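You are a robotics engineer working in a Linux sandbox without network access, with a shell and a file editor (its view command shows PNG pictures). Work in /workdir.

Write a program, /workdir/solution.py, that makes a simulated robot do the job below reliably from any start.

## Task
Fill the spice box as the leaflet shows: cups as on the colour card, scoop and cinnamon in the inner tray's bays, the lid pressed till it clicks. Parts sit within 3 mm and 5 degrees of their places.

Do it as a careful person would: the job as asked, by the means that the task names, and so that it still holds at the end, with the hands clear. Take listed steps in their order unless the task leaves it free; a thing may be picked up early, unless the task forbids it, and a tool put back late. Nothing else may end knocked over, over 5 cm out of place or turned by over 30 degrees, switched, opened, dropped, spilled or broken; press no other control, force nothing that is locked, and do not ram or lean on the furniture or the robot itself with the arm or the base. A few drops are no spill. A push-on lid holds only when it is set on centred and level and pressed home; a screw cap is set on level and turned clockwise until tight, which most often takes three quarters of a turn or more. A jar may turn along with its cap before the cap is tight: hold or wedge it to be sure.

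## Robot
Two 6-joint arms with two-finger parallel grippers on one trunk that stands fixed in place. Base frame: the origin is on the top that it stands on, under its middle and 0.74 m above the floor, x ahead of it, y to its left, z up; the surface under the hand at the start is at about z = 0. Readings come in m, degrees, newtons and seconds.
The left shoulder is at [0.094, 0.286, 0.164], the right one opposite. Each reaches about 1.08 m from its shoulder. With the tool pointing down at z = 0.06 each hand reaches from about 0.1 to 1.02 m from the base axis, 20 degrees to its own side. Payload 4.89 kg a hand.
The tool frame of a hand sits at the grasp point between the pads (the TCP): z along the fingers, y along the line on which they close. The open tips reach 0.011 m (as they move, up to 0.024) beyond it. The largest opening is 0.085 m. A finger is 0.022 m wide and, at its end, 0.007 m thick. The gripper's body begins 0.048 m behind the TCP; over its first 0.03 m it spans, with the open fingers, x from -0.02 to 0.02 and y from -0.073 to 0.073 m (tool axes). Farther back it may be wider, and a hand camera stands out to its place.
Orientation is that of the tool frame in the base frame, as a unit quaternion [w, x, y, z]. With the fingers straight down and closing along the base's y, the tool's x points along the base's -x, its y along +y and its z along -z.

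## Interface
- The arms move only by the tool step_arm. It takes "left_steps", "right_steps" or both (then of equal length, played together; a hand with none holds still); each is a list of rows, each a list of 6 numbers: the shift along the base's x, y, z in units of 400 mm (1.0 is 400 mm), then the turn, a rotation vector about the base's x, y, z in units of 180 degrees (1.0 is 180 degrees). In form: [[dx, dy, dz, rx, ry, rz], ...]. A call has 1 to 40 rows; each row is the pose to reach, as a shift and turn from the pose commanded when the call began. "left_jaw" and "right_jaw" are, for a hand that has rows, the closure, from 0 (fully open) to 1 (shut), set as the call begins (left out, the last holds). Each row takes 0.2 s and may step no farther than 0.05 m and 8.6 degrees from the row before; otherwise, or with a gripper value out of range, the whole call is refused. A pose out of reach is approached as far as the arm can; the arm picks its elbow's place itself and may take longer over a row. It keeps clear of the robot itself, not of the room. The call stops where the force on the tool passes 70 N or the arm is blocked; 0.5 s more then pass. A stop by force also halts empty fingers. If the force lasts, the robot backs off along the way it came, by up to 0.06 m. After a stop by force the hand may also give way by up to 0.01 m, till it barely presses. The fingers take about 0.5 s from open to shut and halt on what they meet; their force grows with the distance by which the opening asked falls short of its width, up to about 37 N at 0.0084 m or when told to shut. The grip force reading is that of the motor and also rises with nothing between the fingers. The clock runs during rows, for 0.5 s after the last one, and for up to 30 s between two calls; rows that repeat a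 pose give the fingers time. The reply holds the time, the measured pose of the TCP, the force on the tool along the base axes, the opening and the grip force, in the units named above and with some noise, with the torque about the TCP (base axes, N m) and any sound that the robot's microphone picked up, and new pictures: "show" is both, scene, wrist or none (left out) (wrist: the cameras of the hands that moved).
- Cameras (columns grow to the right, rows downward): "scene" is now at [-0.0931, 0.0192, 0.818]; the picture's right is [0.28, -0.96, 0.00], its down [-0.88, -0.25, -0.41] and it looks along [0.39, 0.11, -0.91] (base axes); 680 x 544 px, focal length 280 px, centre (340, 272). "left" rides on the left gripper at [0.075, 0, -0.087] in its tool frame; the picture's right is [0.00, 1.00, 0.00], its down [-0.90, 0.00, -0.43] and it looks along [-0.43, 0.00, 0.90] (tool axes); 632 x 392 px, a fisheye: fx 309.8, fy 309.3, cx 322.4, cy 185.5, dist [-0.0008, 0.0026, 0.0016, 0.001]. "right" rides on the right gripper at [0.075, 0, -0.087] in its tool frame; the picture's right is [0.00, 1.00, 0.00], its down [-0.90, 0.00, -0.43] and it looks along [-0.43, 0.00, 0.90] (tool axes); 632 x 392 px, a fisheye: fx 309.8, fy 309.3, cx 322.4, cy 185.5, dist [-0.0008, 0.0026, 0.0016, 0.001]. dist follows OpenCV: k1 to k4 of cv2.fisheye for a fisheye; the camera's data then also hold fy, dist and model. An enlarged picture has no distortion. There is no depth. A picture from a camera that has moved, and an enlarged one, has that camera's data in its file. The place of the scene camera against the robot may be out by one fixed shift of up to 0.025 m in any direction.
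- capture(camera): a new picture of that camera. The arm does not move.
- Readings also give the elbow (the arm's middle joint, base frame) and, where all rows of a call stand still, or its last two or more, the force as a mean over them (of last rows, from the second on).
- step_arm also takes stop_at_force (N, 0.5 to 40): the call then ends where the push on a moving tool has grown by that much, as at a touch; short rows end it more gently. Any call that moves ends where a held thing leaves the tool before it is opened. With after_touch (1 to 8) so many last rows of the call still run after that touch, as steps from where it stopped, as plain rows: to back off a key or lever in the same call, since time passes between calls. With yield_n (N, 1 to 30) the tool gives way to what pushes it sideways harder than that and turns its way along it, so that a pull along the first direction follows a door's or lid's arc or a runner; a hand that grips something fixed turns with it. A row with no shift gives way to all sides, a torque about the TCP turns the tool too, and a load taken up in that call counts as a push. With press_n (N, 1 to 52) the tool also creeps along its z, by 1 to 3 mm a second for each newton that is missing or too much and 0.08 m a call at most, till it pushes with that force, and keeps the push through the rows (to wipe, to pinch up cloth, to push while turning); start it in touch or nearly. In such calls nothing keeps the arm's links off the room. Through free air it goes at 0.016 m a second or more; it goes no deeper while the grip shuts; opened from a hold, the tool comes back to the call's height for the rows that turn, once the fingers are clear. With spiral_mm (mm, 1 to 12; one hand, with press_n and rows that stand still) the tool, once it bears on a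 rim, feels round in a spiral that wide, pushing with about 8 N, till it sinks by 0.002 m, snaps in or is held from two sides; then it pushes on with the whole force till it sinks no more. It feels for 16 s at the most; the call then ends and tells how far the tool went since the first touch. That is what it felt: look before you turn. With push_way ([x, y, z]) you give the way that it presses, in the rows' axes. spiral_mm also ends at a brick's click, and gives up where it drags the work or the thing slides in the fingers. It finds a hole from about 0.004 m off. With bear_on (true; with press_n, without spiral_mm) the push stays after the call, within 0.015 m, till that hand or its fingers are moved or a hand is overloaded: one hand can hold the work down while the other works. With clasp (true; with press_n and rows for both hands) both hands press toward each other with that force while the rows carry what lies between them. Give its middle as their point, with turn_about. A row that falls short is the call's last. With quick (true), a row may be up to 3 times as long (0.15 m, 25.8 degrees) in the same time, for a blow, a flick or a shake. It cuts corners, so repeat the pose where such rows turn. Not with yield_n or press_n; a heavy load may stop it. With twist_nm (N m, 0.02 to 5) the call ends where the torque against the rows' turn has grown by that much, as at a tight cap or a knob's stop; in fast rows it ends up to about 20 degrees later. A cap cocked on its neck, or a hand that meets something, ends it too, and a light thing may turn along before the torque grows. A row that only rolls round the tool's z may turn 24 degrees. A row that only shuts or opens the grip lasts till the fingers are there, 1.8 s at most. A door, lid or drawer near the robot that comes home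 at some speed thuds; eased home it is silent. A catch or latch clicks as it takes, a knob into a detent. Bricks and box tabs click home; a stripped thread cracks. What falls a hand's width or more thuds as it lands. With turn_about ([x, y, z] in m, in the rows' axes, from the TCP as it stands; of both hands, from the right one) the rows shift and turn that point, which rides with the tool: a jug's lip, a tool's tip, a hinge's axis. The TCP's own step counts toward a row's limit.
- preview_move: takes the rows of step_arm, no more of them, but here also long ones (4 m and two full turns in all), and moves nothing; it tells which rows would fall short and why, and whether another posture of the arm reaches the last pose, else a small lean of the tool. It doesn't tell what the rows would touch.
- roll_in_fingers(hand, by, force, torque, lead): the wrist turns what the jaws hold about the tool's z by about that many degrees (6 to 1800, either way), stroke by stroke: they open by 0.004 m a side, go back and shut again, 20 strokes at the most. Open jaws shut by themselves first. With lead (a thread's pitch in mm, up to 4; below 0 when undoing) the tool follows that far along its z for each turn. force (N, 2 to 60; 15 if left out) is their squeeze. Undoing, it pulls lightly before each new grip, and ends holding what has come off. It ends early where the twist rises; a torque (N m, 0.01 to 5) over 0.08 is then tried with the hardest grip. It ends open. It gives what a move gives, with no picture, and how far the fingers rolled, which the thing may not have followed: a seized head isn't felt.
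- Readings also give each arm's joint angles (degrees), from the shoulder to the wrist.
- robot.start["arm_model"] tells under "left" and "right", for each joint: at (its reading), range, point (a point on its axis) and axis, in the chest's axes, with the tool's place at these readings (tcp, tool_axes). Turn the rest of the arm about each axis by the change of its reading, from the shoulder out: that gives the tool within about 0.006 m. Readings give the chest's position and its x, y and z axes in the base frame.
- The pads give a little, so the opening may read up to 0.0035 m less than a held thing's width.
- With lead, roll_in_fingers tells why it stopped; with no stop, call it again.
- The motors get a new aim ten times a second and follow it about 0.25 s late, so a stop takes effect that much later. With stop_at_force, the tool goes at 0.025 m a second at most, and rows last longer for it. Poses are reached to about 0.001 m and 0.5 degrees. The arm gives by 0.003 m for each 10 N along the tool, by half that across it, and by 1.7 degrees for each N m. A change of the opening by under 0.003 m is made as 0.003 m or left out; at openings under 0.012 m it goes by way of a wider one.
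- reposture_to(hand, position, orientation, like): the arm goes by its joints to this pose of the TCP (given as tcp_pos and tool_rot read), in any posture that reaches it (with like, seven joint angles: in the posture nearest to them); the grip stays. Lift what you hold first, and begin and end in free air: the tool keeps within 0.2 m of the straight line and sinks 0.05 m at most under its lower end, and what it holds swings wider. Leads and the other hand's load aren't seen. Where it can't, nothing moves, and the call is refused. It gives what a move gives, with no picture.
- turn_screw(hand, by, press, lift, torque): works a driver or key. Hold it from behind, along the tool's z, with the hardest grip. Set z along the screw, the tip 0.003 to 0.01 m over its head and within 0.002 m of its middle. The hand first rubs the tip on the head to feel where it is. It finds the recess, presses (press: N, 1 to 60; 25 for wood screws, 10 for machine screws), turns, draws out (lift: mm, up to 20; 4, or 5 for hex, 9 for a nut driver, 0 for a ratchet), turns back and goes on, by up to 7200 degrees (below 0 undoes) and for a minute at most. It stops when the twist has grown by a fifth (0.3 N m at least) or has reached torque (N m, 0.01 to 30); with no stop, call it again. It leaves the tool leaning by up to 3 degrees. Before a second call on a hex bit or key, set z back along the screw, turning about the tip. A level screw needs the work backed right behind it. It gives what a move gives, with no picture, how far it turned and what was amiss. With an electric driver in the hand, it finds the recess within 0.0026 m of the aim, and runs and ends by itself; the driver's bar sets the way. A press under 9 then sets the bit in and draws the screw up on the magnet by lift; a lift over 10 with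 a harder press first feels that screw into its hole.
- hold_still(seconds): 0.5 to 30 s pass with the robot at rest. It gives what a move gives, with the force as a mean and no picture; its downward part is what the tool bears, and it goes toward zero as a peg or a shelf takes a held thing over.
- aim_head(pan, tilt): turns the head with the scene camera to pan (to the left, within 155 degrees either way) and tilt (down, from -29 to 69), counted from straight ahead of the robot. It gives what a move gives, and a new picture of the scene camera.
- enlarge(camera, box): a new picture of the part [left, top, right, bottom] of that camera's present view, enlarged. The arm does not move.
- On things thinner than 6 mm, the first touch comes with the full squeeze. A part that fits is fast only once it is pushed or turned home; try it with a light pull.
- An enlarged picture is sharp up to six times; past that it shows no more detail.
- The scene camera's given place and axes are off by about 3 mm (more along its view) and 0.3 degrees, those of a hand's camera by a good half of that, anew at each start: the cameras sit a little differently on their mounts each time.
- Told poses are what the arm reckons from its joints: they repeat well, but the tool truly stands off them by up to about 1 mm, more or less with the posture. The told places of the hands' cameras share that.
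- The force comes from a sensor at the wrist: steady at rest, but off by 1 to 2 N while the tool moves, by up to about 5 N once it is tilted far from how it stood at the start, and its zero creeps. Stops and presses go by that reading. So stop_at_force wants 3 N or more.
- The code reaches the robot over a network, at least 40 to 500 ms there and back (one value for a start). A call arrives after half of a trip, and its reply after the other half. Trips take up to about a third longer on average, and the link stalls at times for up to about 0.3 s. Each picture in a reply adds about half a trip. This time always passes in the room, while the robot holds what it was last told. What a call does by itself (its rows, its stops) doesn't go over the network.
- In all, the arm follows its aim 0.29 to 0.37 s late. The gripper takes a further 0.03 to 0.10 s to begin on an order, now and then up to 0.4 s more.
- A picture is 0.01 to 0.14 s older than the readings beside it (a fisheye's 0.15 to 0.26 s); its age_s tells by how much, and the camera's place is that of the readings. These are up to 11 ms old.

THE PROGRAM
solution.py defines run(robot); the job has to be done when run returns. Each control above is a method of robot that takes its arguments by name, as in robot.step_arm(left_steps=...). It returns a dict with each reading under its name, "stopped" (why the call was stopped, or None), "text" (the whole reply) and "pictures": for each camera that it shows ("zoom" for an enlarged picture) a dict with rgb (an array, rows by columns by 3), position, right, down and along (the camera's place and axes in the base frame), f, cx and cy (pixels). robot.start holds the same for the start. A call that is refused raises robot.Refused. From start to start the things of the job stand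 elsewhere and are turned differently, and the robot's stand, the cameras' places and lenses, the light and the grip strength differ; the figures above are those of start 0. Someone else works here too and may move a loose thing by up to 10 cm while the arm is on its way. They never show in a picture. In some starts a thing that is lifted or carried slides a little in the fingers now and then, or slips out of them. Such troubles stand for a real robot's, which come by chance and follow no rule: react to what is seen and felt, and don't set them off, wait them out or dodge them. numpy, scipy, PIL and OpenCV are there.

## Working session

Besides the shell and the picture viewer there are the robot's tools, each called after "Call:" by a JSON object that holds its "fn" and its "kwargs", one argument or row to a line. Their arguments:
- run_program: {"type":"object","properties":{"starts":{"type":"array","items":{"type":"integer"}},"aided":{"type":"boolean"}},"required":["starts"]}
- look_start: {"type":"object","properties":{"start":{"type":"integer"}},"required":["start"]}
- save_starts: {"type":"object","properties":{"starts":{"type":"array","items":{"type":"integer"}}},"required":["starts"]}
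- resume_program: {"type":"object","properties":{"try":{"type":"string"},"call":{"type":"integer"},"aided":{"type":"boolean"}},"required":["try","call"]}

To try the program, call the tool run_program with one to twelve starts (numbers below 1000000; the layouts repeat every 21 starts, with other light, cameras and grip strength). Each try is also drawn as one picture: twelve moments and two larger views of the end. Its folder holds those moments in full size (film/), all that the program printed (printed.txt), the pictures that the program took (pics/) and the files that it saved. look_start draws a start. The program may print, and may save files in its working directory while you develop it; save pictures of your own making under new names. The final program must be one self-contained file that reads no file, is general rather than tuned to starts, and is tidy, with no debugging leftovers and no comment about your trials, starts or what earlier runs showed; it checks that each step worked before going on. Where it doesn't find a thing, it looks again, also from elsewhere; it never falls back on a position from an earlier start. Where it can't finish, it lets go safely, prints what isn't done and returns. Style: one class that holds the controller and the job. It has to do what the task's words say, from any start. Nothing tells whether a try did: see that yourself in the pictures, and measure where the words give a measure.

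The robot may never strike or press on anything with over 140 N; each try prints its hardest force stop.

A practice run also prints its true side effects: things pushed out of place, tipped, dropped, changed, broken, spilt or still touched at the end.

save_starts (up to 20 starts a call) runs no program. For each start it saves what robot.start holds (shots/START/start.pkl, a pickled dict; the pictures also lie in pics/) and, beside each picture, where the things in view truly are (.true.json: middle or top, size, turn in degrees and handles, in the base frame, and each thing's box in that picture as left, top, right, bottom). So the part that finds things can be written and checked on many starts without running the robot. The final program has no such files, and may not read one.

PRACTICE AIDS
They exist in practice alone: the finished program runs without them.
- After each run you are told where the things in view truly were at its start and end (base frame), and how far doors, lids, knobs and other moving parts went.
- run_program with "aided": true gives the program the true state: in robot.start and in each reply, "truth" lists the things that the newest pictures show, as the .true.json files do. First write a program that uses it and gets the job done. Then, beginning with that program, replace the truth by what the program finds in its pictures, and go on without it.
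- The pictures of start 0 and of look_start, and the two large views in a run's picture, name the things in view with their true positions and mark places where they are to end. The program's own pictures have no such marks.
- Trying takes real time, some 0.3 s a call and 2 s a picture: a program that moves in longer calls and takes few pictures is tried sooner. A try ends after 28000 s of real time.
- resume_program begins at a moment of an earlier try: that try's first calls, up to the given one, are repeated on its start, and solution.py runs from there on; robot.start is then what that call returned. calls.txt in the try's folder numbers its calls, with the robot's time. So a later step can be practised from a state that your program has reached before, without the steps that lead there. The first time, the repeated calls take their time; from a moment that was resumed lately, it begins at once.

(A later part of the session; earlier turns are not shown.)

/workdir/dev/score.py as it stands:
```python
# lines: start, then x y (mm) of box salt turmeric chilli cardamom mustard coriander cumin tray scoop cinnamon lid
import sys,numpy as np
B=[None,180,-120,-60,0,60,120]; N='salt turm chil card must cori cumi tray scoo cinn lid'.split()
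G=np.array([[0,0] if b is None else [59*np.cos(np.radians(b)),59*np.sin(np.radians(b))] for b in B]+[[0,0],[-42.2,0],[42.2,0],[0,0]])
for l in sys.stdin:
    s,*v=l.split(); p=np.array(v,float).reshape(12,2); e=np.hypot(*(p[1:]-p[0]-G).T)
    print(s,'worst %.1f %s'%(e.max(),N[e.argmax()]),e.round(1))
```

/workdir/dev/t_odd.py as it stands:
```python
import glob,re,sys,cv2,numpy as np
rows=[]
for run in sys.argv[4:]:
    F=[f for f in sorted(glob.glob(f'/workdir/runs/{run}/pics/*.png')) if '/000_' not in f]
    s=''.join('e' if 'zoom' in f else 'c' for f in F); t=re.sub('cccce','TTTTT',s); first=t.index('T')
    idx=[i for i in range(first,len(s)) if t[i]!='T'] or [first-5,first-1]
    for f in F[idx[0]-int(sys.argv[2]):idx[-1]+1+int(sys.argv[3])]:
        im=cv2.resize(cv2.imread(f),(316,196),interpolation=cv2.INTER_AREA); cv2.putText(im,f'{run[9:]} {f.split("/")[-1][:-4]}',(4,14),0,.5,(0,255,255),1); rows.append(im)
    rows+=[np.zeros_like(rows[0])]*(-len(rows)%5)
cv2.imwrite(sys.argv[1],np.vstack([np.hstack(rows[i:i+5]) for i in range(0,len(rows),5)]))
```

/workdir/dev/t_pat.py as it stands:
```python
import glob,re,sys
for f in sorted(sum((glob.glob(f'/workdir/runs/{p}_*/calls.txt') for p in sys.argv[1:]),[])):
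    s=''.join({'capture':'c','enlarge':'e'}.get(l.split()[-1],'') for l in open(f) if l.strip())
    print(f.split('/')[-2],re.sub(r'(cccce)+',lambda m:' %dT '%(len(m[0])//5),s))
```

View /workdir/pics/odd1.png

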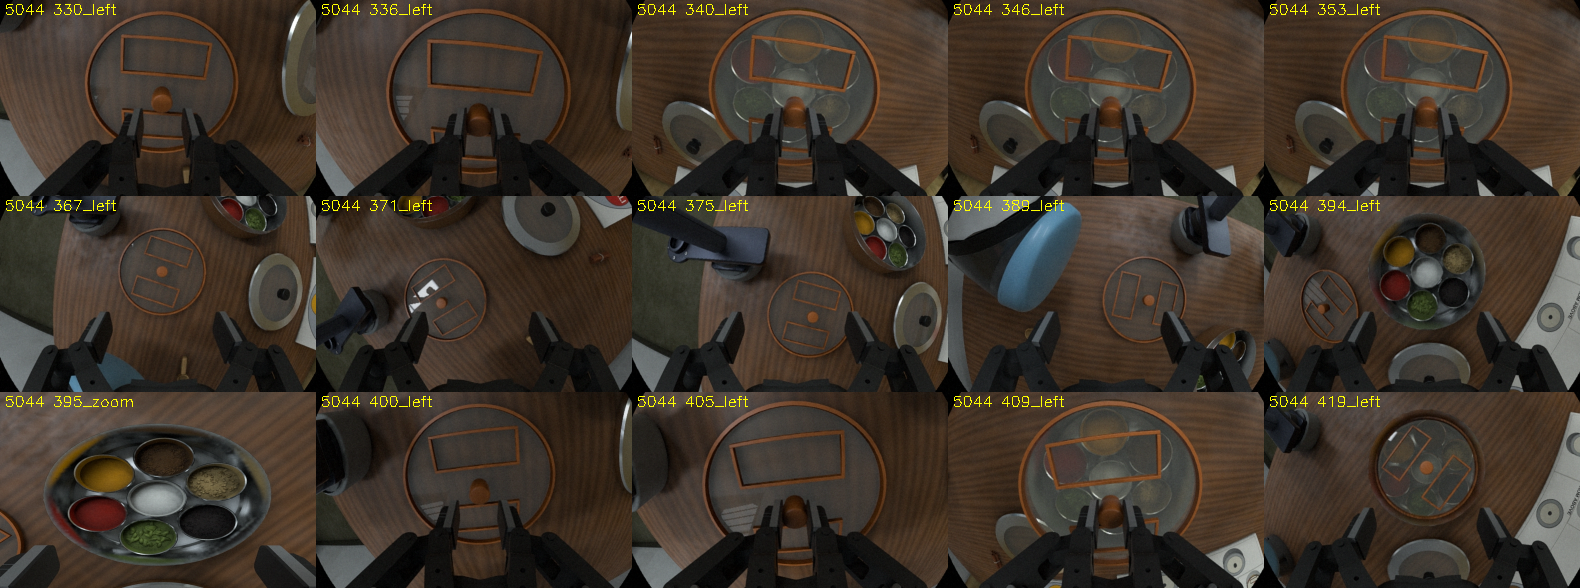

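View /workdir/pics/odd2.png

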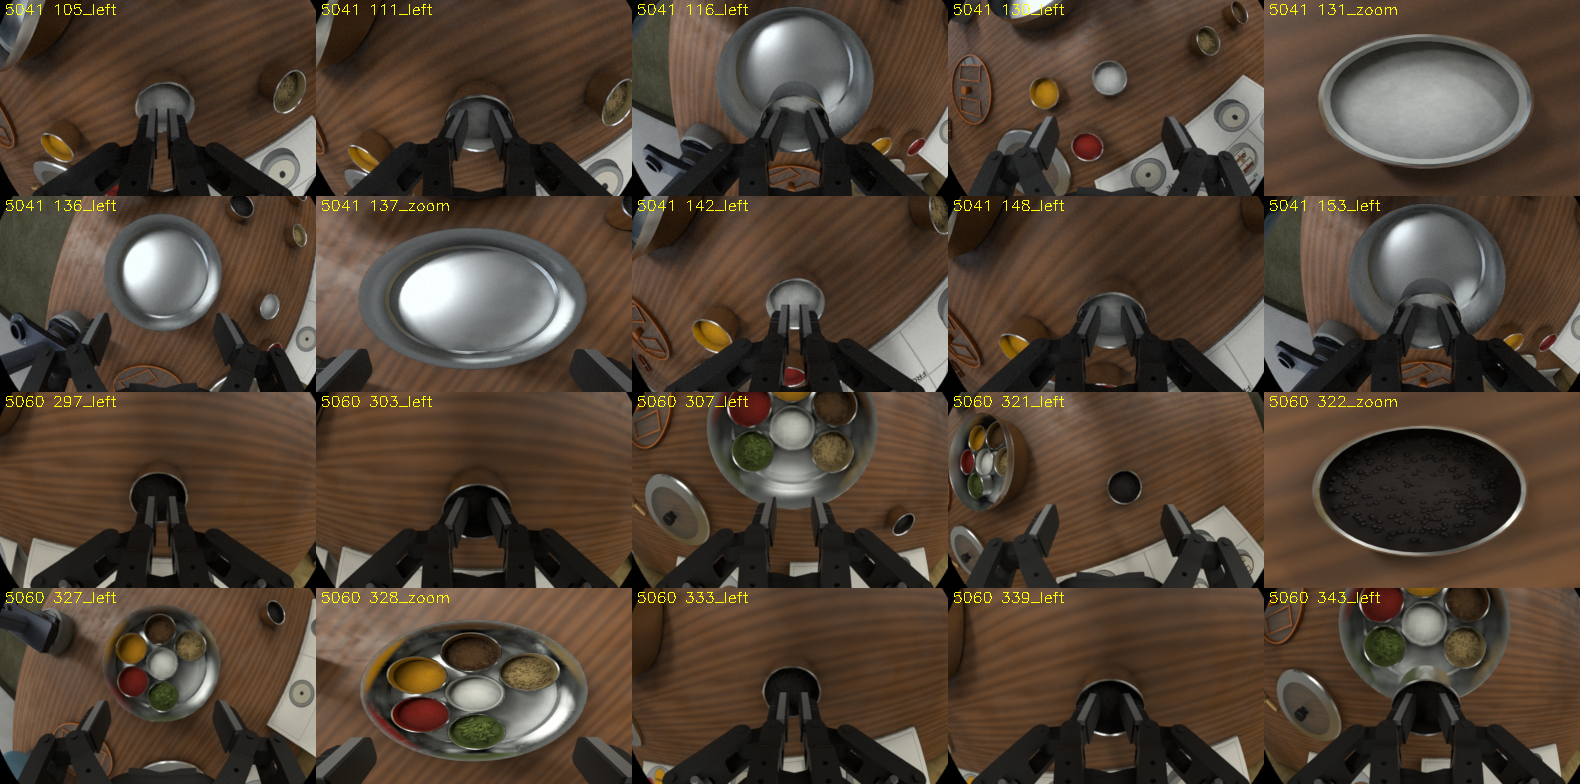

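View /workdir/pics/odd3.png

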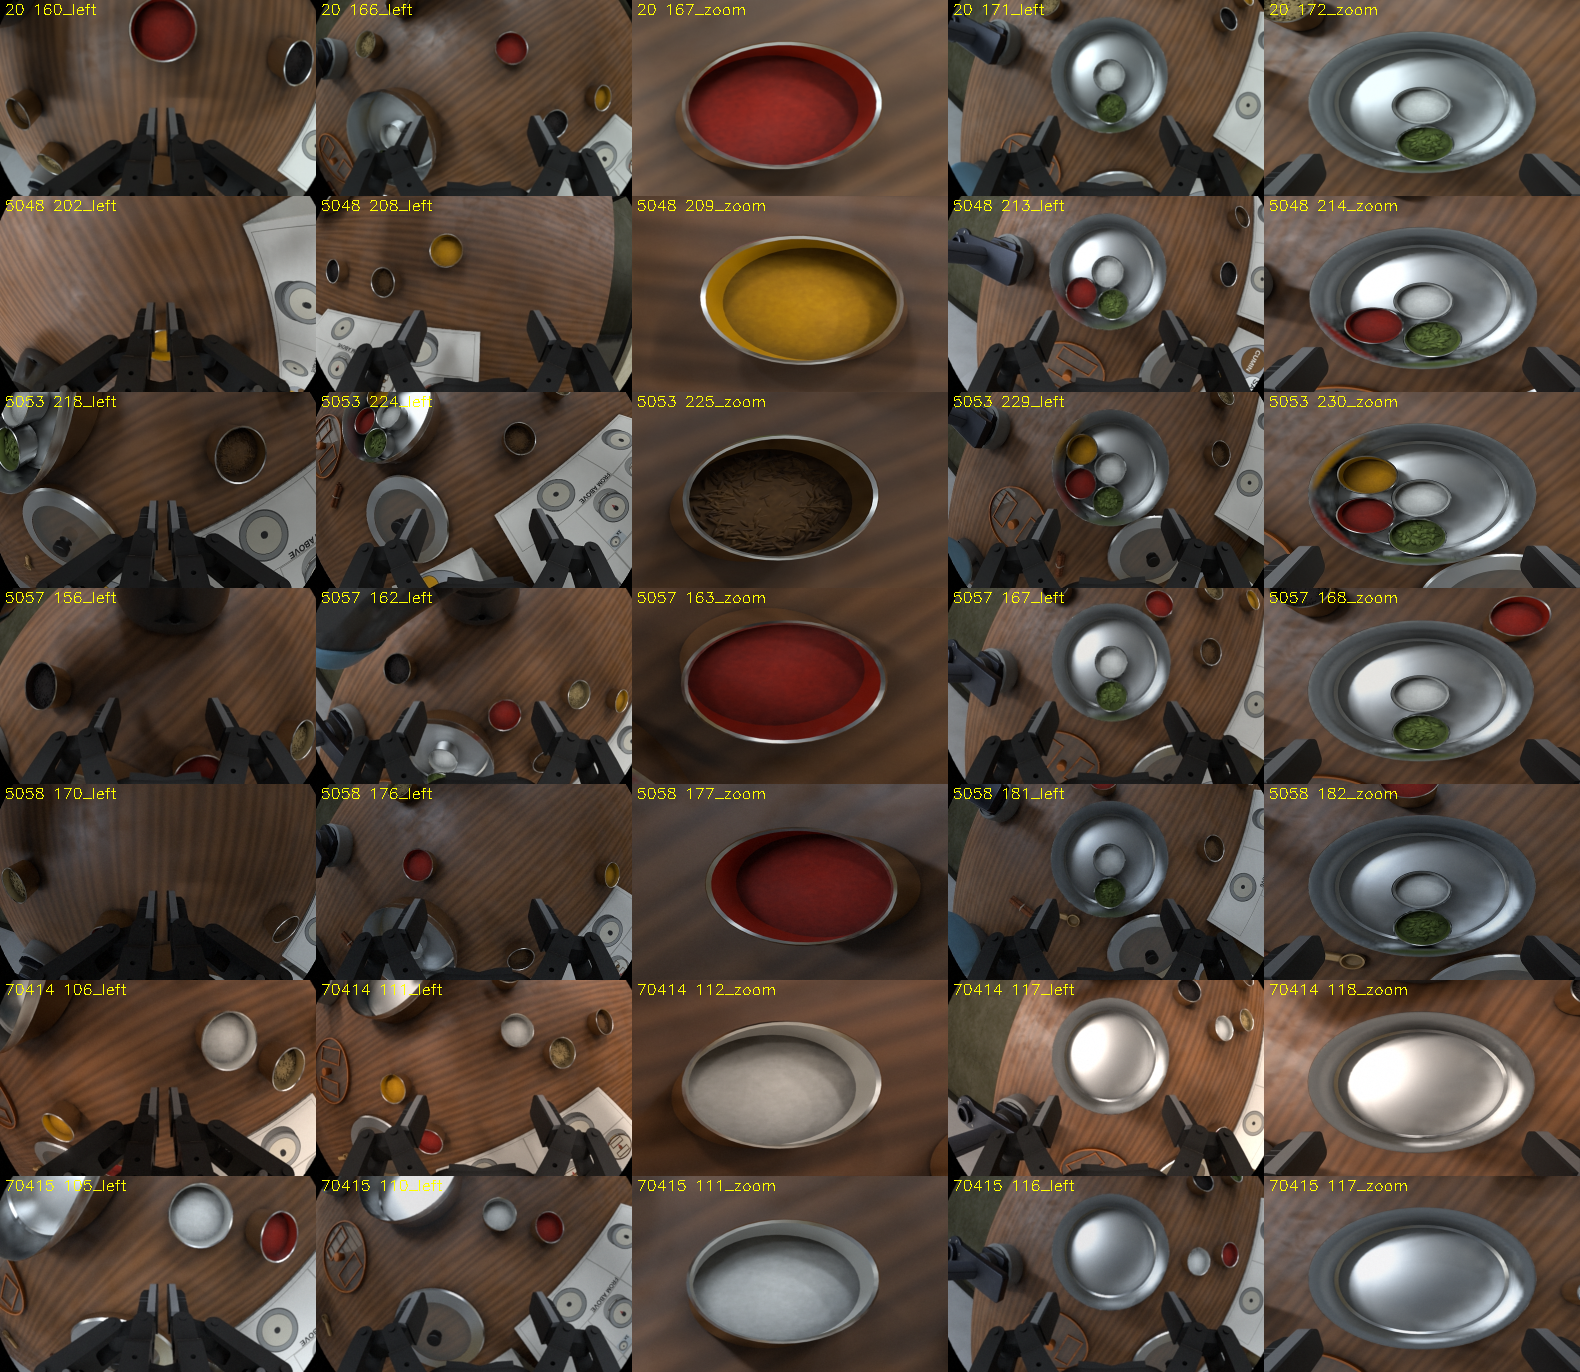

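Call:
{"fn": "run_program", "kwargs": {
  "starts": [311203,311204,311205,311206,311207,311208,311209,311210,311211,311212,311213,311214],
  "aided": false
}}

```text
start 311203: the program ran to its end; ended at 527 s after 405 calls; force stops 0; side effects: none; picture: runs/043_start311203/film.png
truly, at the start (base frame, m): spice box middle [0.298, 0.1, 0.037], turned -90.0 degrees; salt cup middle [0.294, 0.276, 0.019], turned 70.0 degrees; turmeric cup middle [0.257, 0.591, 0.019], turned -16.0 degrees; chilli cup middle [0.421, 0.422, 0.019], turned -140.0 degrees; cardamom cup middle [0.445, 0.283, 0.019], turned -105.0 degrees; mustard seed cup middle [0.31, 0.434, 0.019], turned -102.0 degrees; coriander cup middle [0.196, 0.332, 0.019], turned 116.0 degrees; cumin cup middle [0.143, 0.199, 0.019], turned 125.0 degrees; inner tray middle [0.206, -0.146, 0.014], turned 175.0 degrees; spice scoop middle [0.251, -0.312, 0.007], turned 100.0 degrees; cinnamon bundle middle [0.515, -0.26, 0.009], turned -24.0 degrees; spice box lid middle [0.447, -0.089, 0.02], turned -94.0 degrees; colour card middle [0.682, -0.085, 0.124], turned -90.0 degrees; spice box leaflet middle [0.644, 0.299, 0.133], turned -85.0 degrees
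truly, at the end (base frame, m): spice box middle [0.298, 0.1, 0.037], turned -90.0 degrees; salt cup middle [0.298, 0.1, 0.023], turned 69.0 degrees; turmeric cup middle [0.238, 0.1, 0.023], turned -47.0 degrees; chilli cup middle [0.27, 0.049, 0.023], turned -155.0 degrees; cardamom cup middle [0.327, 0.049, 0.023], turned -121.0 degrees; mustard seed cup middle [0.356, 0.1, 0.023], turned -103.0 degrees; coriander cup middle [0.328, 0.15, 0.023], turned 56.0 degrees; cumin cup middle [0.269, 0.15, 0.023], turned 125.0 degrees; inner tray middle [0.299, 0.1, 0.056], turned -90.0 degrees; spice scoop middle [0.256, 0.099, 0.052], turned -90.0 degrees; cinnamon bundle middle [0.341, 0.1, 0.054], turned -90.0 degrees; spice box lid middle [0.298, 0.1, 0.082], turned -94.0 degrees
The spice box is filled and its lid has clicked shut.

start 311204: the program ran to its end; ended at 654 s after 407 calls; force stops 0; side effects: none; picture: runs/043_start311204/film.png
truly, at the start (base frame, m): spice box middle [0.298, 0.05, 0.037], turned -90.0 degrees; salt cup middle [0.078, 0.087, 0.019], turned -34.0 degrees; turmeric cup middle [0.251, 0.278, 0.019], turned 90.0 degrees; chilli cup middle [0.435, 0.359, 0.019], turned 65.0 degrees; cardamom cup middle [0.09, 0.213, 0.019], turned 92.0 degrees; mustard seed cup middle [0.344, 0.46, 0.019], turned 124.0 degrees; coriander cup middle [0.37, 0.24, 0.019], turned 155.0 degrees; cumin cup middle [0.444, 0.058, 0.019], turned -3.0 degrees; inner tray middle [0.275, -0.192, 0.014], turned -89.0 degrees; spice scoop middle [0.246, -0.389, 0.007], turned -149.0 degrees; cinnamon bundle middle [0.129, -0.055, 0.009], turned 149.0 degrees; spice box lid middle [0.473, -0.09, 0.02], turned -90.0 degrees; spice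 box leaflet middle [0.611, 0.341, 0.133], turned -84.0 degrees; colour card middle [0.678, -0.037, 0.124], turned -90.0 degrees
truly, at the end (base frame, m): spice box middle [0.299, 0.049, 0.037], turned -90.0 degrees; salt cup middle [0.299, 0.049, 0.023], turned 41.0 degrees; turmeric cup middle [0.24, 0.051, 0.023], turned 119.0 degrees; chilli cup middle [0.269, -0.002, 0.023], turned 64.0 degrees; cardamom cup middle [0.328, -0.003, 0.023], turned 93.0 degrees; mustard seed cup middle [0.358, 0.05, 0.023], turned 123.0 degrees; coriander cup middle [0.327, 0.1, 0.023], turned 140.0 degrees; cumin cup middle [0.269, 0.101, 0.023], turned -48.0 degrees; inner tray middle [0.299, 0.05, 0.056], turned -90.0 degrees; spice scoop middle [0.257, 0.05, 0.052], turned -90.0 degrees; cinnamon bundle middle [0.34, 0.05, 0.054], turned -90.0 degrees; spice box lid middle [0.299, 0.049, 0.082], turned -90.0 degrees
The spice box is filled and its lid has clicked shut.

start 311205: the program ran to its end; ended at 595 s after 439 calls; force stops 0; side effects: none; picture: runs/043_start311205/film.png
truly, at the start (base frame, m): spice box middle [0.273, -0.001, 0.037], turned -93.0 degrees; salt cup middle [0.453, 0.292, 0.019], turned 112.0 degrees; turmeric cup middle [0.361, 0.268, 0.019], turned -160.0 degrees; chilli cup middle [0.244, 0.205, 0.019], turned -100.0 degrees; cardamom cup middle [0.484, 0.372, 0.019], turned -1.0 degrees; mustard seed cup middle [0.399, 0.411, 0.019], turned 0.0 degrees; coriander cup middle [0.265, 0.305, 0.019], turned -87.0 degrees; cumin cup middle [0.451, 0.143, 0.019], turned 43.0 degrees; inner tray middle [0.206, -0.224, 0.014], turned 89.0 degrees; spice scoop middle [0.235, -0.348, 0.007], turned 3.0 degrees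; cinnamon bundle middle [0.481, -0.385, 0.009], turned 13.0 degrees; spice box lid middle [0.473, -0.14, 0.02], turned -90.0 degrees; colour card middle [0.682, -0.185, 0.124], turned -90.0 degrees; spice box leaflet middle [0.655, 0.204, 0.133], turned -88.0 degrees
truly, at the end (base frame, m): spice box middle [0.273, -0.001, 0.037], turned -93.0 degrees; salt cup middle [0.274, -0.001, 0.023], turned 83.0 degrees; turmeric cup middle [0.214, -0.002, 0.023], turned -145.0 degrees; chilli cup middle [0.243, -0.053, 0.023], turned -145.0 degrees; cardamom cup middle [0.302, -0.052, 0.023], turned -1.0 degrees; mustard seed cup middle [0.332, -0.001, 0.023], turned 0.0 degrees; coriander cup middle [0.303, 0.049, 0.023], turned -99.0 degrees; cumin cup middle [0.244, 0.05, 0.023], turned 28.0 degrees; inner tray middle [0.273, -0.001, 0.056], turned 90.0 degrees; spice scoop middle [0.231, -0.001, 0.052], turned -90.0 degrees; cinnamon bundle middle [0.315, -0.001, 0.054], turned 90.0 degrees; spice box lid middle [0.273, -0.001, 0.082], turned -90.0 degrees; colour card middle [0.682, -0.185, 0.124], turned -90.0 degrees
The spice box is filled and its lid has clicked shut.

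start 311206: the program ran to its end; ended at 651 s after 506 calls; force stops 0; side effects: none; picture: runs/043_start311206/film.png
truly, at the start (base frame, m): spice box middle [0.222, 0.11, 0.037], turned 174.0 degrees; salt cup middle [0.44, 0.535, 0.019], turned -162.0 degrees; turmeric cup middle [0.344, 0.559, 0.019], turned 97.0 degrees; chilli cup middle [0.454, 0.426, 0.019], turned -149.0 degrees; cardamom cup middle [0.261, 0.449, 0.019], turned 42.0 degrees; mustard seed cup middle [0.125, 0.263, 0.019], turned 8.0 degrees; coriander cup middle [0.343, 0.287, 0.019], turned -58.0 degrees; cumin cup middle [0.199, 0.348, 0.019], turned -81.0 degrees; inner tray middle [0.459, -0.257, 0.014], turned -101.0 degrees; spice scoop middle [0.191, -0.171, 0.007], turned -35.0 degrees; cinnamon bundle middle [0.175, -0.064, 0.009], turned 122.0 degrees; spice box lid middle [0.453, -0.016, 0.02], turned -99.0 degrees; colour card middle [0.682, -0.035, 0.124], turned -90.0 degrees; spice box leaflet middle [0.662, 0.356, 0.133], turned -90.0 degrees
truly, at the end (base frame, m): spice box middle [0.233, 0.047, 0.037], turned 174.0 degrees; salt cup middle [0.234, 0.046, 0.023], turned -160.0 degrees; turmeric cup middle [0.175, 0.047, 0.023], turned 97.0 degrees; chilli cup middle [0.204, -0.005, 0.023], turned -149.0 degrees; cardamom cup middle [0.263, -0.005, 0.023], turned 42.0 degrees; mustard seed cup middle [0.294, 0.047, 0.023], turned 68.0 degrees; coriander cup middle [0.263, 0.098, 0.023], turned -58.0 degrees; cumin cup middle [0.204, 0.097, 0.023], turned -54.0 degrees; inner tray middle [0.234, 0.047, 0.056], turned -90.0 degrees; spice scoop middle [0.193, 0.048, 0.052], turned -90.0 degrees; cinnamon bundle middle [0.277, 0.047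, 0.054], turned 90.0 degrees; spice box lid middle [0.233, 0.047, 0.082], turned -99.0 degrees
The spice box is filled and its lid has clicked shut.

start 311207: the program ran to its end; ended at 625 s after 458 calls; force stops 0; side effects: none; picture: runs/043_start311207/film.png
truly, at the start (base frame, m): spice box middle [0.204, 0.045, 0.037], turned 84.0 degrees; salt cup middle [0.276, 0.202, 0.019], turned 176.0 degrees; turmeric cup middle [0.416, 0.473, 0.019], turned 67.0 degrees; chilli cup middle [0.332, 0.348, 0.019], turned -125.0 degrees; cardamom cup middle [0.197, 0.374, 0.019], turned 39.0 degrees; mustard seed cup middle [0.45, 0.143, 0.019], turned 154.0 degrees; coriander cup middle [0.111, 0.215, 0.019], turned 50.0 degrees; cumin cup middle [0.456, 0.302, 0.019], turned 17.0 degrees; inner tray middle [0.201, -0.209, 0.014], turned -13.0 degrees; spice scoop middle [0.184, -0.391, 0.007], turned 49.0 degrees; cinnamon bundle middle [0.471, -0.331, 0.009], turned 61.0 degrees; spice box lid middle [0.446, -0.113, 0.02], turned -91.0 degrees; colour card middle [0.682, -0.085, 0.124], turned -90.0 degrees; spice box leaflet middle [0.641, 0.291, 0.133], turned -86.0 degrees
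truly, at the end (base frame, m): spice box middle [0.204, 0.045, 0.037], turned 84.0 degrees; salt cup middle [0.205, 0.044, 0.023], turned 176.0 degrees; turmeric cup middle [0.145, 0.044, 0.023], turned 7.0 degrees; chilli cup middle [0.174, -0.007, 0.023], turned -169.0 degrees; cardamom cup middle [0.234, -0.006, 0.023], turned 68.0 degrees; mustard seed cup middle [0.264, 0.045, 0.023], turned -176.0 degrees; coriander cup middle [0.234, 0.094, 0.023], turned 21.0 degrees; cumin cup middle [0.174, 0.096, 0.023], turned 3.0 degrees; inner tray middle [0.205, 0.045, 0.056], turned -90.0 degrees; spice scoop middle [0.163, 0.046, 0.052], turned -90.0 degrees; cinnamon bundle middle [0.246, 0.045, 0.054], turned 90.0 degrees; spice box lid middle [0.204, 0.045, 0.082], turned -91.0 degrees
The spice box is filled and its lid has clicked shut.

start 311208: the program ran to its end; ended at 739 s after 522 calls; force stops 0; side effects: none; picture: runs/043_start311208/film.png
truly, at the start (base frame, m): spice box middle [0.226, 0.012, 0.037], turned -102.0 degrees; salt cup middle [0.407, 0.093, 0.019], turned 133.0 degrees; turmeric cup middle [0.173, 0.363, 0.019], turned 62.0 degrees; chilli cup middle [0.097, 0.238, 0.019], turned -8.0 degrees; cardamom cup middle [0.312, 0.187, 0.019], turned 176.0 degrees; mustard seed cup middle [0.28, 0.446, 0.019], turned 65.0 degrees; coriander cup middle [0.382, 0.497, 0.019], turned -134.0 degrees; cumin cup middle [0.223, 0.217, 0.019], turned -69.0 degrees; inner tray middle [0.072, -0.239, 0.014], turned -149.0 degrees; spice scoop middle [0.278, -0.46, 0.007], turned 96.0 degrees; cinnamon bundle middle [0.399, -0.391, 0.009], turned 29.0 degrees; spice box lid middle [0.423, -0.14, 0.02], turned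 -90.0 degrees; colour card middle [0.632, -0.185, 0.124], turned -90.0 degrees; spice box leaflet middle [0.607, 0.244, 0.133], turned -89.0 degrees
truly, at the end (base frame, m): spice box middle [0.226, 0.013, 0.037], turned -102.0 degrees; salt cup middle [0.227, 0.012, 0.023], turned 133.0 degrees; turmeric cup middle [0.167, 0.012, 0.023], turned 2.0 degrees; chilli cup middle [0.197, -0.038, 0.023], turned -39.0 degrees; cardamom cup middle [0.255, -0.04, 0.023], turned 175.0 degrees; mustard seed cup middle [0.286, 0.012, 0.023], turned 65.0 degrees; coriander cup middle [0.257, 0.064, 0.023], turned -133.0 degrees; cumin cup middle [0.197, 0.062, 0.023], turned -69.0 degrees; inner tray middle [0.227, 0.013, 0.056], turned -90.0 degrees; spice scoop middle [0.185, 0.013, 0.052], turned -90.0 degrees; cinnamon bundle middle [0.27, 0.013, 0.054], turned 90.0 degrees; spice box lid middle [0.226, 0.013, 0.082], turned -90.0 degrees; colour card middle [0.632, -0.185, 0.124], turned -90.0 degrees
The spice box is filled and its lid has clicked shut.

start 311209: the program ran to its end; ended at 548 s after 433 calls; force stops 0; side effects: none; picture: runs/043_start311209/film.png
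truly, at the start (base frame, m): spice box middle [0.19, 0.021, 0.037], turned 76.0 degrees; salt cup middle [0.311, 0.38, 0.019], turned 27.0 degrees; turmeric cup middle [0.481, 0.429, 0.019], turned 76.0 degrees; chilli cup middle [0.416, 0.154, 0.019], turned -83.0 degrees; cardamom cup middle [0.198, 0.242, 0.019], turned -176.0 degrees; mustard seed cup middle [0.382, 0.063, 0.019], turned -154.0 degrees; coriander cup middle [0.323, 0.265, 0.019], turned -153.0 degrees; cumin cup middle [0.085, 0.211, 0.019], turned -140.0 degrees; inner tray middle [0.219, -0.214, 0.014], turned 92.0 degrees; spice scoop middle [0.509, -0.323, 0.007], turned -109.0 degrees; cinnamon bundle middle [0.288, -0.507, 0.009], turned 148.0 degrees; spice box lid middle [0.457, -0.145, 0.02], turned -92.0 degrees; spice box leaflet middle [0.653, 0.227, 0.133], turned -92.0 degrees; colour card middle [0.682, -0.185, 0.124], turned -90.0 degrees
truly, at the end (base frame, m): spice box middle [0.19, 0.021, 0.037], turned 76.0 degrees; salt cup middle [0.191, 0.021, 0.023], turned -5.0 degrees; turmeric cup middle [0.132, 0.02, 0.023], turned -28.0 degrees; chilli cup middle [0.16, -0.031, 0.023], turned -82.0 degrees; cardamom cup middle [0.219, -0.031, 0.023], turned -175.0 degrees; mustard seed cup middle [0.249, 0.022, 0.023], turned -139.0 degrees; coriander cup middle [0.219, 0.071, 0.023], turned -153.0 degrees; cumin cup middle [0.161, 0.071, 0.023], turned -125.0 degrees; inner tray middle [0.19, 0.02, 0.056], turned 90.0 degrees; spice scoop middle [0.149, 0.02, 0.052], turned -91.0 degrees; cinnamon bundle middle [0.233, 0.021, 0.054], turned -90.0 degrees; spice box lid middle [0.19, 0.021, 0.082], turned -92.0 degrees; colour card middle [0.682, -0.185, 0.124], turned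 -90.0 degrees
The spice box is filled and its lid has clicked shut.

start 311210: the program ran to its end; ended at 652 s after 435 calls; force stops 0; side effects: none; picture: runs/043_start311210/film.png
truly, at the start (base frame, m): spice box middle [0.298, 0.1, 0.037], turned -90.0 degrees; salt cup middle [0.082, 0.116, 0.019], turned 159.0 degrees; turmeric cup middle [0.206, 0.41, 0.019], turned -106.0 degrees; chilli cup middle [0.38, 0.398, 0.019], turned 104.0 degrees; cardamom cup middle [0.481, 0.392, 0.019], turned 171.0 degrees; mustard seed cup middle [0.441, 0.5, 0.019], turned -95.0 degrees; coriander cup middle [0.073, 0.221, 0.019], turned 88.0 degrees; cumin cup middle [0.412, 0.272, 0.019], turned -127.0 degrees; inner tray middle [0.222, -0.14, 0.014], turned -79.0 degrees; spice scoop middle [0.173, -0.319, 0.007], turned -178.0 degrees; cinnamon bundle middle [0.322, -0.296, 0.009], turned -3.0 degrees; spice box lid middle [0.473, -0.04, 0.02], turned -90.0 degrees; colour card middle [0.682, -0.085, 0.124], turned -90.0 degrees; spice box leaflet middle [0.661, 0.362, 0.133], turned -86.0 degrees
truly, at the end (base frame, m): spice box middle [0.298, 0.1, 0.037], turned -90.0 degrees; salt cup middle [0.298, 0.1, 0.023], turned 172.0 degrees; turmeric cup middle [0.239, 0.1, 0.023], turned -105.0 degrees; chilli cup middle [0.268, 0.049, 0.023], turned 89.0 degrees; cardamom cup middle [0.328, 0.048, 0.023], turned 141.0 degrees; mustard seed cup middle [0.357, 0.1, 0.023], turned -94.0 degrees; coriander cup middle [0.327, 0.15, 0.023], turned 74.0 degrees; cumin cup middle [0.268, 0.15, 0.023], turned -127.0 degrees; inner tray middle [0.298, 0.099, 0.056], turned -90.0 degrees; spice scoop middle [0.255, 0.1, 0.052], turned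 -89.0 degrees; cinnamon bundle middle [0.34, 0.1, 0.054], turned -90.0 degrees; spice box lid middle [0.298, 0.1, 0.082], turned -90.0 degrees
The spice box is filled and its lid has clicked shut.

start 311211: the program ran to its end; ended at 561 s after 421 calls; force stops 0; side effects: none; picture: runs/043_start311211/film.png
truly, at the start (base frame, m): spice box middle [0.292, 0.077, 0.037], turned -88.0 degrees; salt cup middle [0.484, 0.256, 0.019], turned 39.0 degrees; turmeric cup middle [0.377, 0.347, 0.019], turned 79.0 degrees; chilli cup middle [0.391, 0.23, 0.019], turned -100.0 degrees; cardamom cup middle [0.478, 0.486, 0.019], turned 0.0 degrees; mustard seed cup middle [0.235, 0.551, 0.019], turned 13.0 degrees; coriander cup middle [0.287, 0.412, 0.019], turned 110.0 degrees; cumin cup middle [0.077, 0.14, 0.019], turned 8.0 degrees; inner tray middle [0.161, -0.127, 0.014], turned -2.0 degrees; spice scoop middle [0.306, -0.224, 0.007], turned -137.0 degrees; cinnamon bundle middle [0.21, -0.279, 0.009], turned -41.0 degrees; spice box lid middle [0.473, -0.04, 0.02], turned -90.0 degrees; colour card middle [0.682, -0.085, 0.124], turned -90.0 degrees; spice box leaflet middle [0.662, 0.311, 0.133], turned -88.0 degrees
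truly, at the end (base frame, m): spice box middle [0.292, 0.078, 0.037], turned -88.0 degrees; salt cup middle [0.292, 0.077, 0.023], turned 38.0 degrees; turmeric cup middle [0.233, 0.077, 0.023], turned 79.0 degrees; chilli cup middle [0.262, 0.025, 0.023], turned -116.0 degrees; cardamom cup middle [0.321, 0.026, 0.023], turned -14.0 degrees; mustard seed cup middle [0.351, 0.078, 0.023], turned 13.0 degrees; coriander cup middle [0.322, 0.128, 0.023], turned 110.0 degrees; cumin cup middle [0.262, 0.129, 0.023], turned 23.0 degrees; inner tray middle [0.293, 0.078, 0.056], turned 90.0 degrees; spice scoop middle [0.251, 0.077, 0.052], turned -90.0 degrees; cinnamon bundle middle [0.335, 0.079, 0.054], turned -90.0 degrees; spice box lid middle [0.292, 0.078, 0.082], turned -90.0 degrees
The spice box is filled and its lid has clicked shut.

start 311212: the program ran to its end; ended at 638 s after 462 calls; force stops 0; side effects: none; picture: runs/043_start311212/film.png
truly, at the start (base frame, m): spice box middle [0.292, 0.069, 0.037], turned -94.0 degrees; salt cup middle [0.116, 0.096, 0.019], turned -130.0 degrees; turmeric cup middle [0.25, 0.566, 0.019], turned -161.0 degrees; chilli cup middle [0.445, 0.477, 0.019], turned 159.0 degrees; cardamom cup middle [0.382, 0.265, 0.019], turned -107.0 degrees; mustard seed cup middle [0.073, 0.213, 0.019], turned -19.0 degrees; coriander cup middle [0.415, 0.371, 0.019], turned -66.0 degrees; cumin cup middle [0.469, 0.145, 0.019], turned 98.0 degrees; inner tray middle [0.174, -0.156, 0.014], turned -99.0 degrees; spice scoop middle [0.487, -0.287, 0.007], turned 115.0 degrees; cinnamon bundle middle [0.316, -0.183, 0.009], turned -71.0 degrees; spice box lid middle [0.473, -0.04, 0.02], turned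 -90.0 degrees; colour card middle [0.682, -0.085, 0.124], turned -90.0 degrees; spice box leaflet middle [0.649, 0.332, 0.133], turned -89.0 degrees
truly, at the end (base frame, m): spice box middle [0.292, 0.07, 0.037], turned -94.0 degrees; salt cup middle [0.292, 0.069, 0.023], turned -100.0 degrees; turmeric cup middle [0.233, 0.069, 0.023], turned 170.0 degrees; chilli cup middle [0.263, 0.018, 0.023], turned 159.0 degrees; cardamom cup middle [0.323, 0.017, 0.023], turned -107.0 degrees; mustard seed cup middle [0.352, 0.07, 0.023], turned 25.0 degrees; coriander cup middle [0.321, 0.121, 0.023], turned -20.0 degrees; cumin cup middle [0.263, 0.121, 0.023], turned 69.0 degrees; inner tray middle [0.293, 0.07, 0.056], turned -90.0 degrees; spice scoop middle [0.251, 0.07, 0.052], turned -90.0 degrees; cinnamon bundle middle [0.336, 0.07, 0.054], turned -90.0 degrees; spice box lid middle [0.292, 0.07, 0.082], turned -90.0 degrees
The spice box is filled and its lid has clicked shut.

start 311213: the program ran to its end; ended at 569 s after 456 calls; force stops 0; side effects: none; picture: runs/043_start311213/film.png
truly, at the start (base frame, m): spice box middle [0.298, 0.1, 0.037], turned -90.0 degrees; salt cup middle [0.327, 0.316, 0.019], turned -115.0 degrees; chilli cup middle [0.477, 0.068, 0.019], turned 89.0 degrees; cardamom cup middle [0.446, 0.181, 0.019], turned 3.0 degrees; mustard seed cup middle [0.228, 0.379, 0.019], turned -92.0 degrees; coriander cup middle [0.441, 0.37, 0.019], turned -148.0 degrees; cumin cup middle [0.103, 0.044, 0.019], turned -169.0 degrees; inner tray middle [0.211, -0.133, 0.014], turned 58.0 degrees; spice scoop middle [0.19, -0.312, 0.007], turned 124.0 degrees; cinnamon bundle middle [0.296, -0.342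, 0.009], turned 42.0 degrees; spice box lid middle [0.467, -0.085, 0.02], turned -86.0 degrees; spice box leaflet middle [0.647, 0.355, 0.133], turned -97.0 degrees; colour card middle [0.682, -0.085, 0.124], turned -90.0 degrees
truly, at the end (base frame, m): spice box middle [0.298, 0.1, 0.037], turned -90.0 degrees; salt cup middle [0.3, 0.099, 0.023], turned -115.0 degrees; turmeric cup middle [0.239, 0.1, 0.023], turned -148.0 degrees; chilli cup middle [0.269, 0.048, 0.023], turned 15.0 degrees; cardamom cup middle [0.328, 0.049, 0.023], turned 3.0 degrees; mustard seed cup middle [0.357, 0.1, 0.023], turned -91.0 degrees; coriander cup middle [0.328, 0.152, 0.023], turned -88.0 degrees; cumin cup middle [0.268, 0.151, 0.023], turned -80.0 degrees; inner tray middle [0.299, 0.099, 0.056], turned 90.0 degrees; spice scoop middle [0.256, 0.098, 0.052], turned -90.0 degrees; cinnamon bundle middle [0.341, 0.1, 0.054], turned 90.0 degrees; spice box lid middle [0.298, 0.1, 0.082], turned -86.0 degrees
The spice box is filled and its lid has clicked shut.

start 311214: the program ran to its end; ended at 731 s after 525 calls; force stops 0; side effects: none; picture: runs/043_start311214/film.png
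truly, at the start (base frame, m): spice box middle [0.237, 0.152, 0.037], turned -91.0 degrees; salt cup middle [0.195, 0.31, 0.019], turned -118.0 degrees; turmeric cup middle [0.312, 0.522, 0.019], turned -26.0 degrees; chilli cup middle [0.196, 0.402, 0.019], turned 127.0 degrees; cardamom cup middle [0.373, 0.614, 0.019], turned -74.0 degrees; mustard seed cup middle [0.289, 0.385, 0.019], turned -152.0 degrees; coriander cup middle [0.427, 0.312, 0.019], turned 119.0 degrees; cumin cup middle [0.173, 0.51, 0.019], turned -105.0 degrees; inner tray middle [0.192, -0.095, 0.014], turned 173.0 degrees; spice scoop middle [0.043, -0.258, 0.007], turned 179.0 degrees; cinnamon bundle middle [0.283, -0.28, 0.009], turned 150.0 degrees; spice box lid middle [0.423, 0.01, 0.02], turned -90.0 degrees; colour card middle [0.632, -0.035, 0.124], turned -90.0 degrees
truly, at the end (base frame, m): spice box middle [0.238, 0.152, 0.037], turned -91.0 degrees; salt cup middle [0.238, 0.152, 0.023], turned -164.0 degrees; turmeric cup middle [0.179, 0.153, 0.023], turned -41.0 degrees; chilli cup middle [0.21, 0.1, 0.023], turned 174.0 degrees; cardamom cup middle [0.268, 0.101, 0.023], turned -74.0 degrees; mustard seed cup middle [0.297, 0.152, 0.023], turned -153.0 degrees; coriander cup middle [0.268, 0.203, 0.023], turned 120.0 degrees; cumin cup middle [0.209, 0.203, 0.023], turned -104.0 degrees; inner tray middle [0.239, 0.153, 0.056], turned -90.0 degrees; spice scoop middle [0.197, 0.151, 0.052], turned -90.0 degrees; cinnamon bundle middle [0.281, 0.152, 0.054], turned 90.0 degrees; spice box lid middle [0.238, 0.152, 0.082], turned -90.0 degrees
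The spice box is filled and its lid has clicked shut.
```

```bash
cd /workdir; python dev/score.py <<'E'
311203 298 100 298 100 238 100 270 49 327 49 356 100 328 150 269 150 299 100 256 99 341 100 298 100
311204 299 49 299 49 240 51 269 -2 328 -3 358 50 327 100 269 101 299 50 257 50 340 50 299 49
311205 273 -1 274 -1 214 -2 243 -53 302 -52 332 -1 303 49 244 50 273 -1 231 -1 315 -1 273 -1
311206 233 47 234 46 175 47 204 -5 263 -5 294 47 263 98 204 97 234 47 193 48 277 47 233 47
311207 204 45 205 44 145 44 174 -7 234 -6 264 45 234 94 174 96 205 45 163 46 246 45 204 45
311208 226 13 227 12 167 12 197 -38 255 -40 286 12 257 64 197 62 227 13 185 13 270 13 226 13
311209 190 21 191 21 132 20 160 -31 219 -31 249 22 219 71 161 71 190 20 149 20 233 21 190 21
311210 298 100 298 100 239 100 268 49 328 48 357 100 327 150 268 150 298 99 255 100 340 100 298 100
311211 292 78 292 77 233 77 262 25 321 26 351 78 322 128 262 129 293 78 251 77 335 79 292 78
311212 292 70 292 69 233 69 263 18 323 17 352 70 321 121 263 121 293 70 251 70 336 70 292 70
311213 298 100 300 99 239 100 269 48 328 49 357 100 328 152 268 151 299 99 256 98 341 100 298 100
311214 238 152 238 152 179 153 210 100 268 101 297 152 268 203 209 203 239 153 197 151 281 152 238 152
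E
python dev/t_pat.py 043; cmp solution.py dev/sol.py && cmp solution.py runs/043_start311214/solution.py && echo "solution.py is the tested file"
grep -n "open(\|pickle\|truth\|^class \|^def \|^import\|^from\|print(" solution.py; awk 'length>120' solution.py | wc -l
```

```text
311203 worst 1.5 chil [0.  1.  1.5 0.5 1.  1.2 1.2 1.  1.  0.8 0. ]
311204 worst 2.0 turm [0.  2.  0.5 1.  1.  1.5 1.  1.  1.  1.6 0. ]
311205 worst 1.2 cori [1.  1.  1.  0.5 0.  1.2 0.5 0.  0.2 0.2 0. ]
311206 worst 2.4 scoo [1.4 1.  1.  1.  2.  0.5 1.2 1.  2.4 1.8 0. ]
311207 worst 2.2 cori [1.4 1.  1.  0.5 1.  2.2 0.5 1.  1.6 0.2 0. ]
311208 worst 2.2 cumi [1.4 1.  0.5 2.  1.4 1.5 2.2 1.  1.2 1.8 0. ]
311209 worst 1.6 scoo [1.  1.4 1.  1.  1.  1.2 1.2 1.  1.6 0.8 0. ]
311210 worst 1.2 cumi [0.  0.  0.5 1.  0.  1.2 1.2 1.  0.8 0.2 0. ]
311211 worst 2.0 chil [1.  1.  2.  1.  0.  1.2 0.5 1.  1.6 1.3 0. ]
311212 worst 2.4 card [1.  1.  1.  2.4 1.  0.5 0.5 1.  1.2 1.8 0. ]
311213 worst 2.2 salt [2.2 0.  1.  0.5 0.  1.  0.5 1.4 2.  0.8 0. ]
311214 worst 1.8 chil [0.  1.  1.8 0.5 0.  0.5 0.5 1.4 1.6 0.8 0. ]
043_start311203 ceceeeceecceeeeeccececececececcece 12T 
043_start311204 ceeceeeceeecceeeeececececece 13T 
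043_start311205 ceceeeceecceeeeceececececece 14T 
043_start311206 cceeeceecceeeecceecececececece 1T cecece 15T 
043_start311207 ceceeeeceeeecceeeececececece 1T cccece 1T ccece 12T 
043_start311208 ceececeeeecececececececececece 12T cc 1T ce 4T 
043_start311209 ceeceeeceeeeecceeecececececece 14T 
043_start311210 ceceeceececeeecececececececececcece 13T 
043_start311211 ceceeceececeeecececececececece 13T 
043_start311212 ceceeceeeeecceeeccececececece 9T cc 6T 
043_start311213 ceceeceeececeeeeccececececece 4T ccece 10T 
043_start311214 cececeececeeecceeeececececece 3T c 1T ce 13T 
solution.py is the tested file
8:import cv2
9:import numpy as np
10:from scipy import ndimage
11:from scipy.spatial.transform import Rotation
89:class SpiceBoxFiller:
124:            print("The spice box is filled and its lid has clicked shut.")
127:            print(f"Stopped: {trouble}. Not done: {', '.join(undone)}.")
1073:def run(robot):
0
```

View /workdir/runs/043_start311206/film.png

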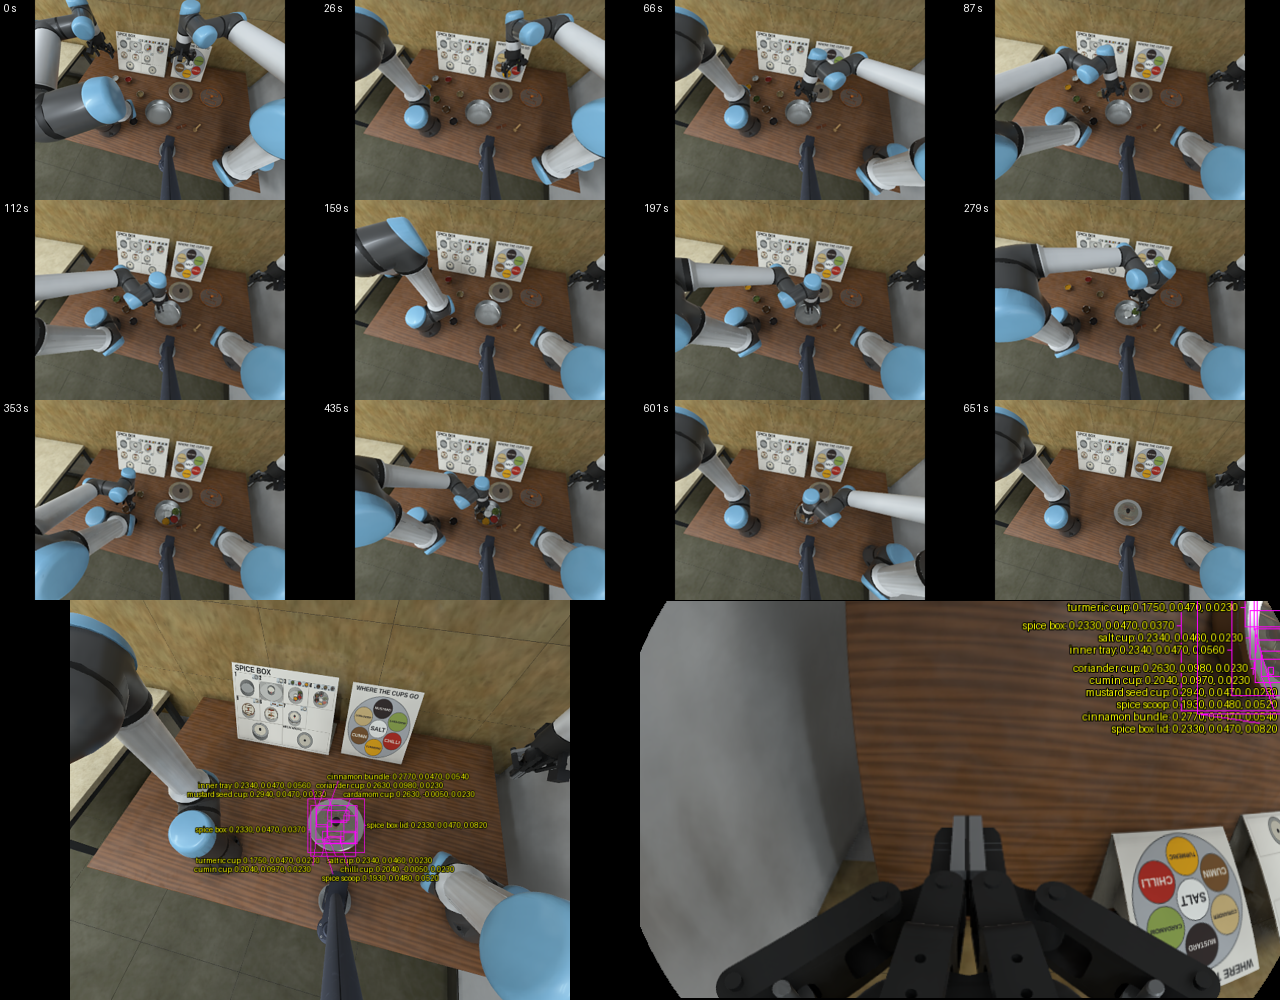

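```bash
cd /workdir; python dev/t_odd.py pics/odd4.png 5 0 043_start311206 043_start311207; python dev/t_odd.py pics/odd5.png 0 1 043_start311208 043_start311214;  python dev/t_odd.py pics/odd6.png 0 8 043_start311212; python dev/t_odd.py pics/odd7.png 0 0 043_start311203 043_start311210 043_start311213
python - <<'E'
import cv2,numpy as np
cv2.imwrite('/workdir/pics/odd6.png',np.vstack([cv2.imread(f'/workdir/pics/odd{i}.png') for i in (6,7)]))
E
```

```text
(no output)
```

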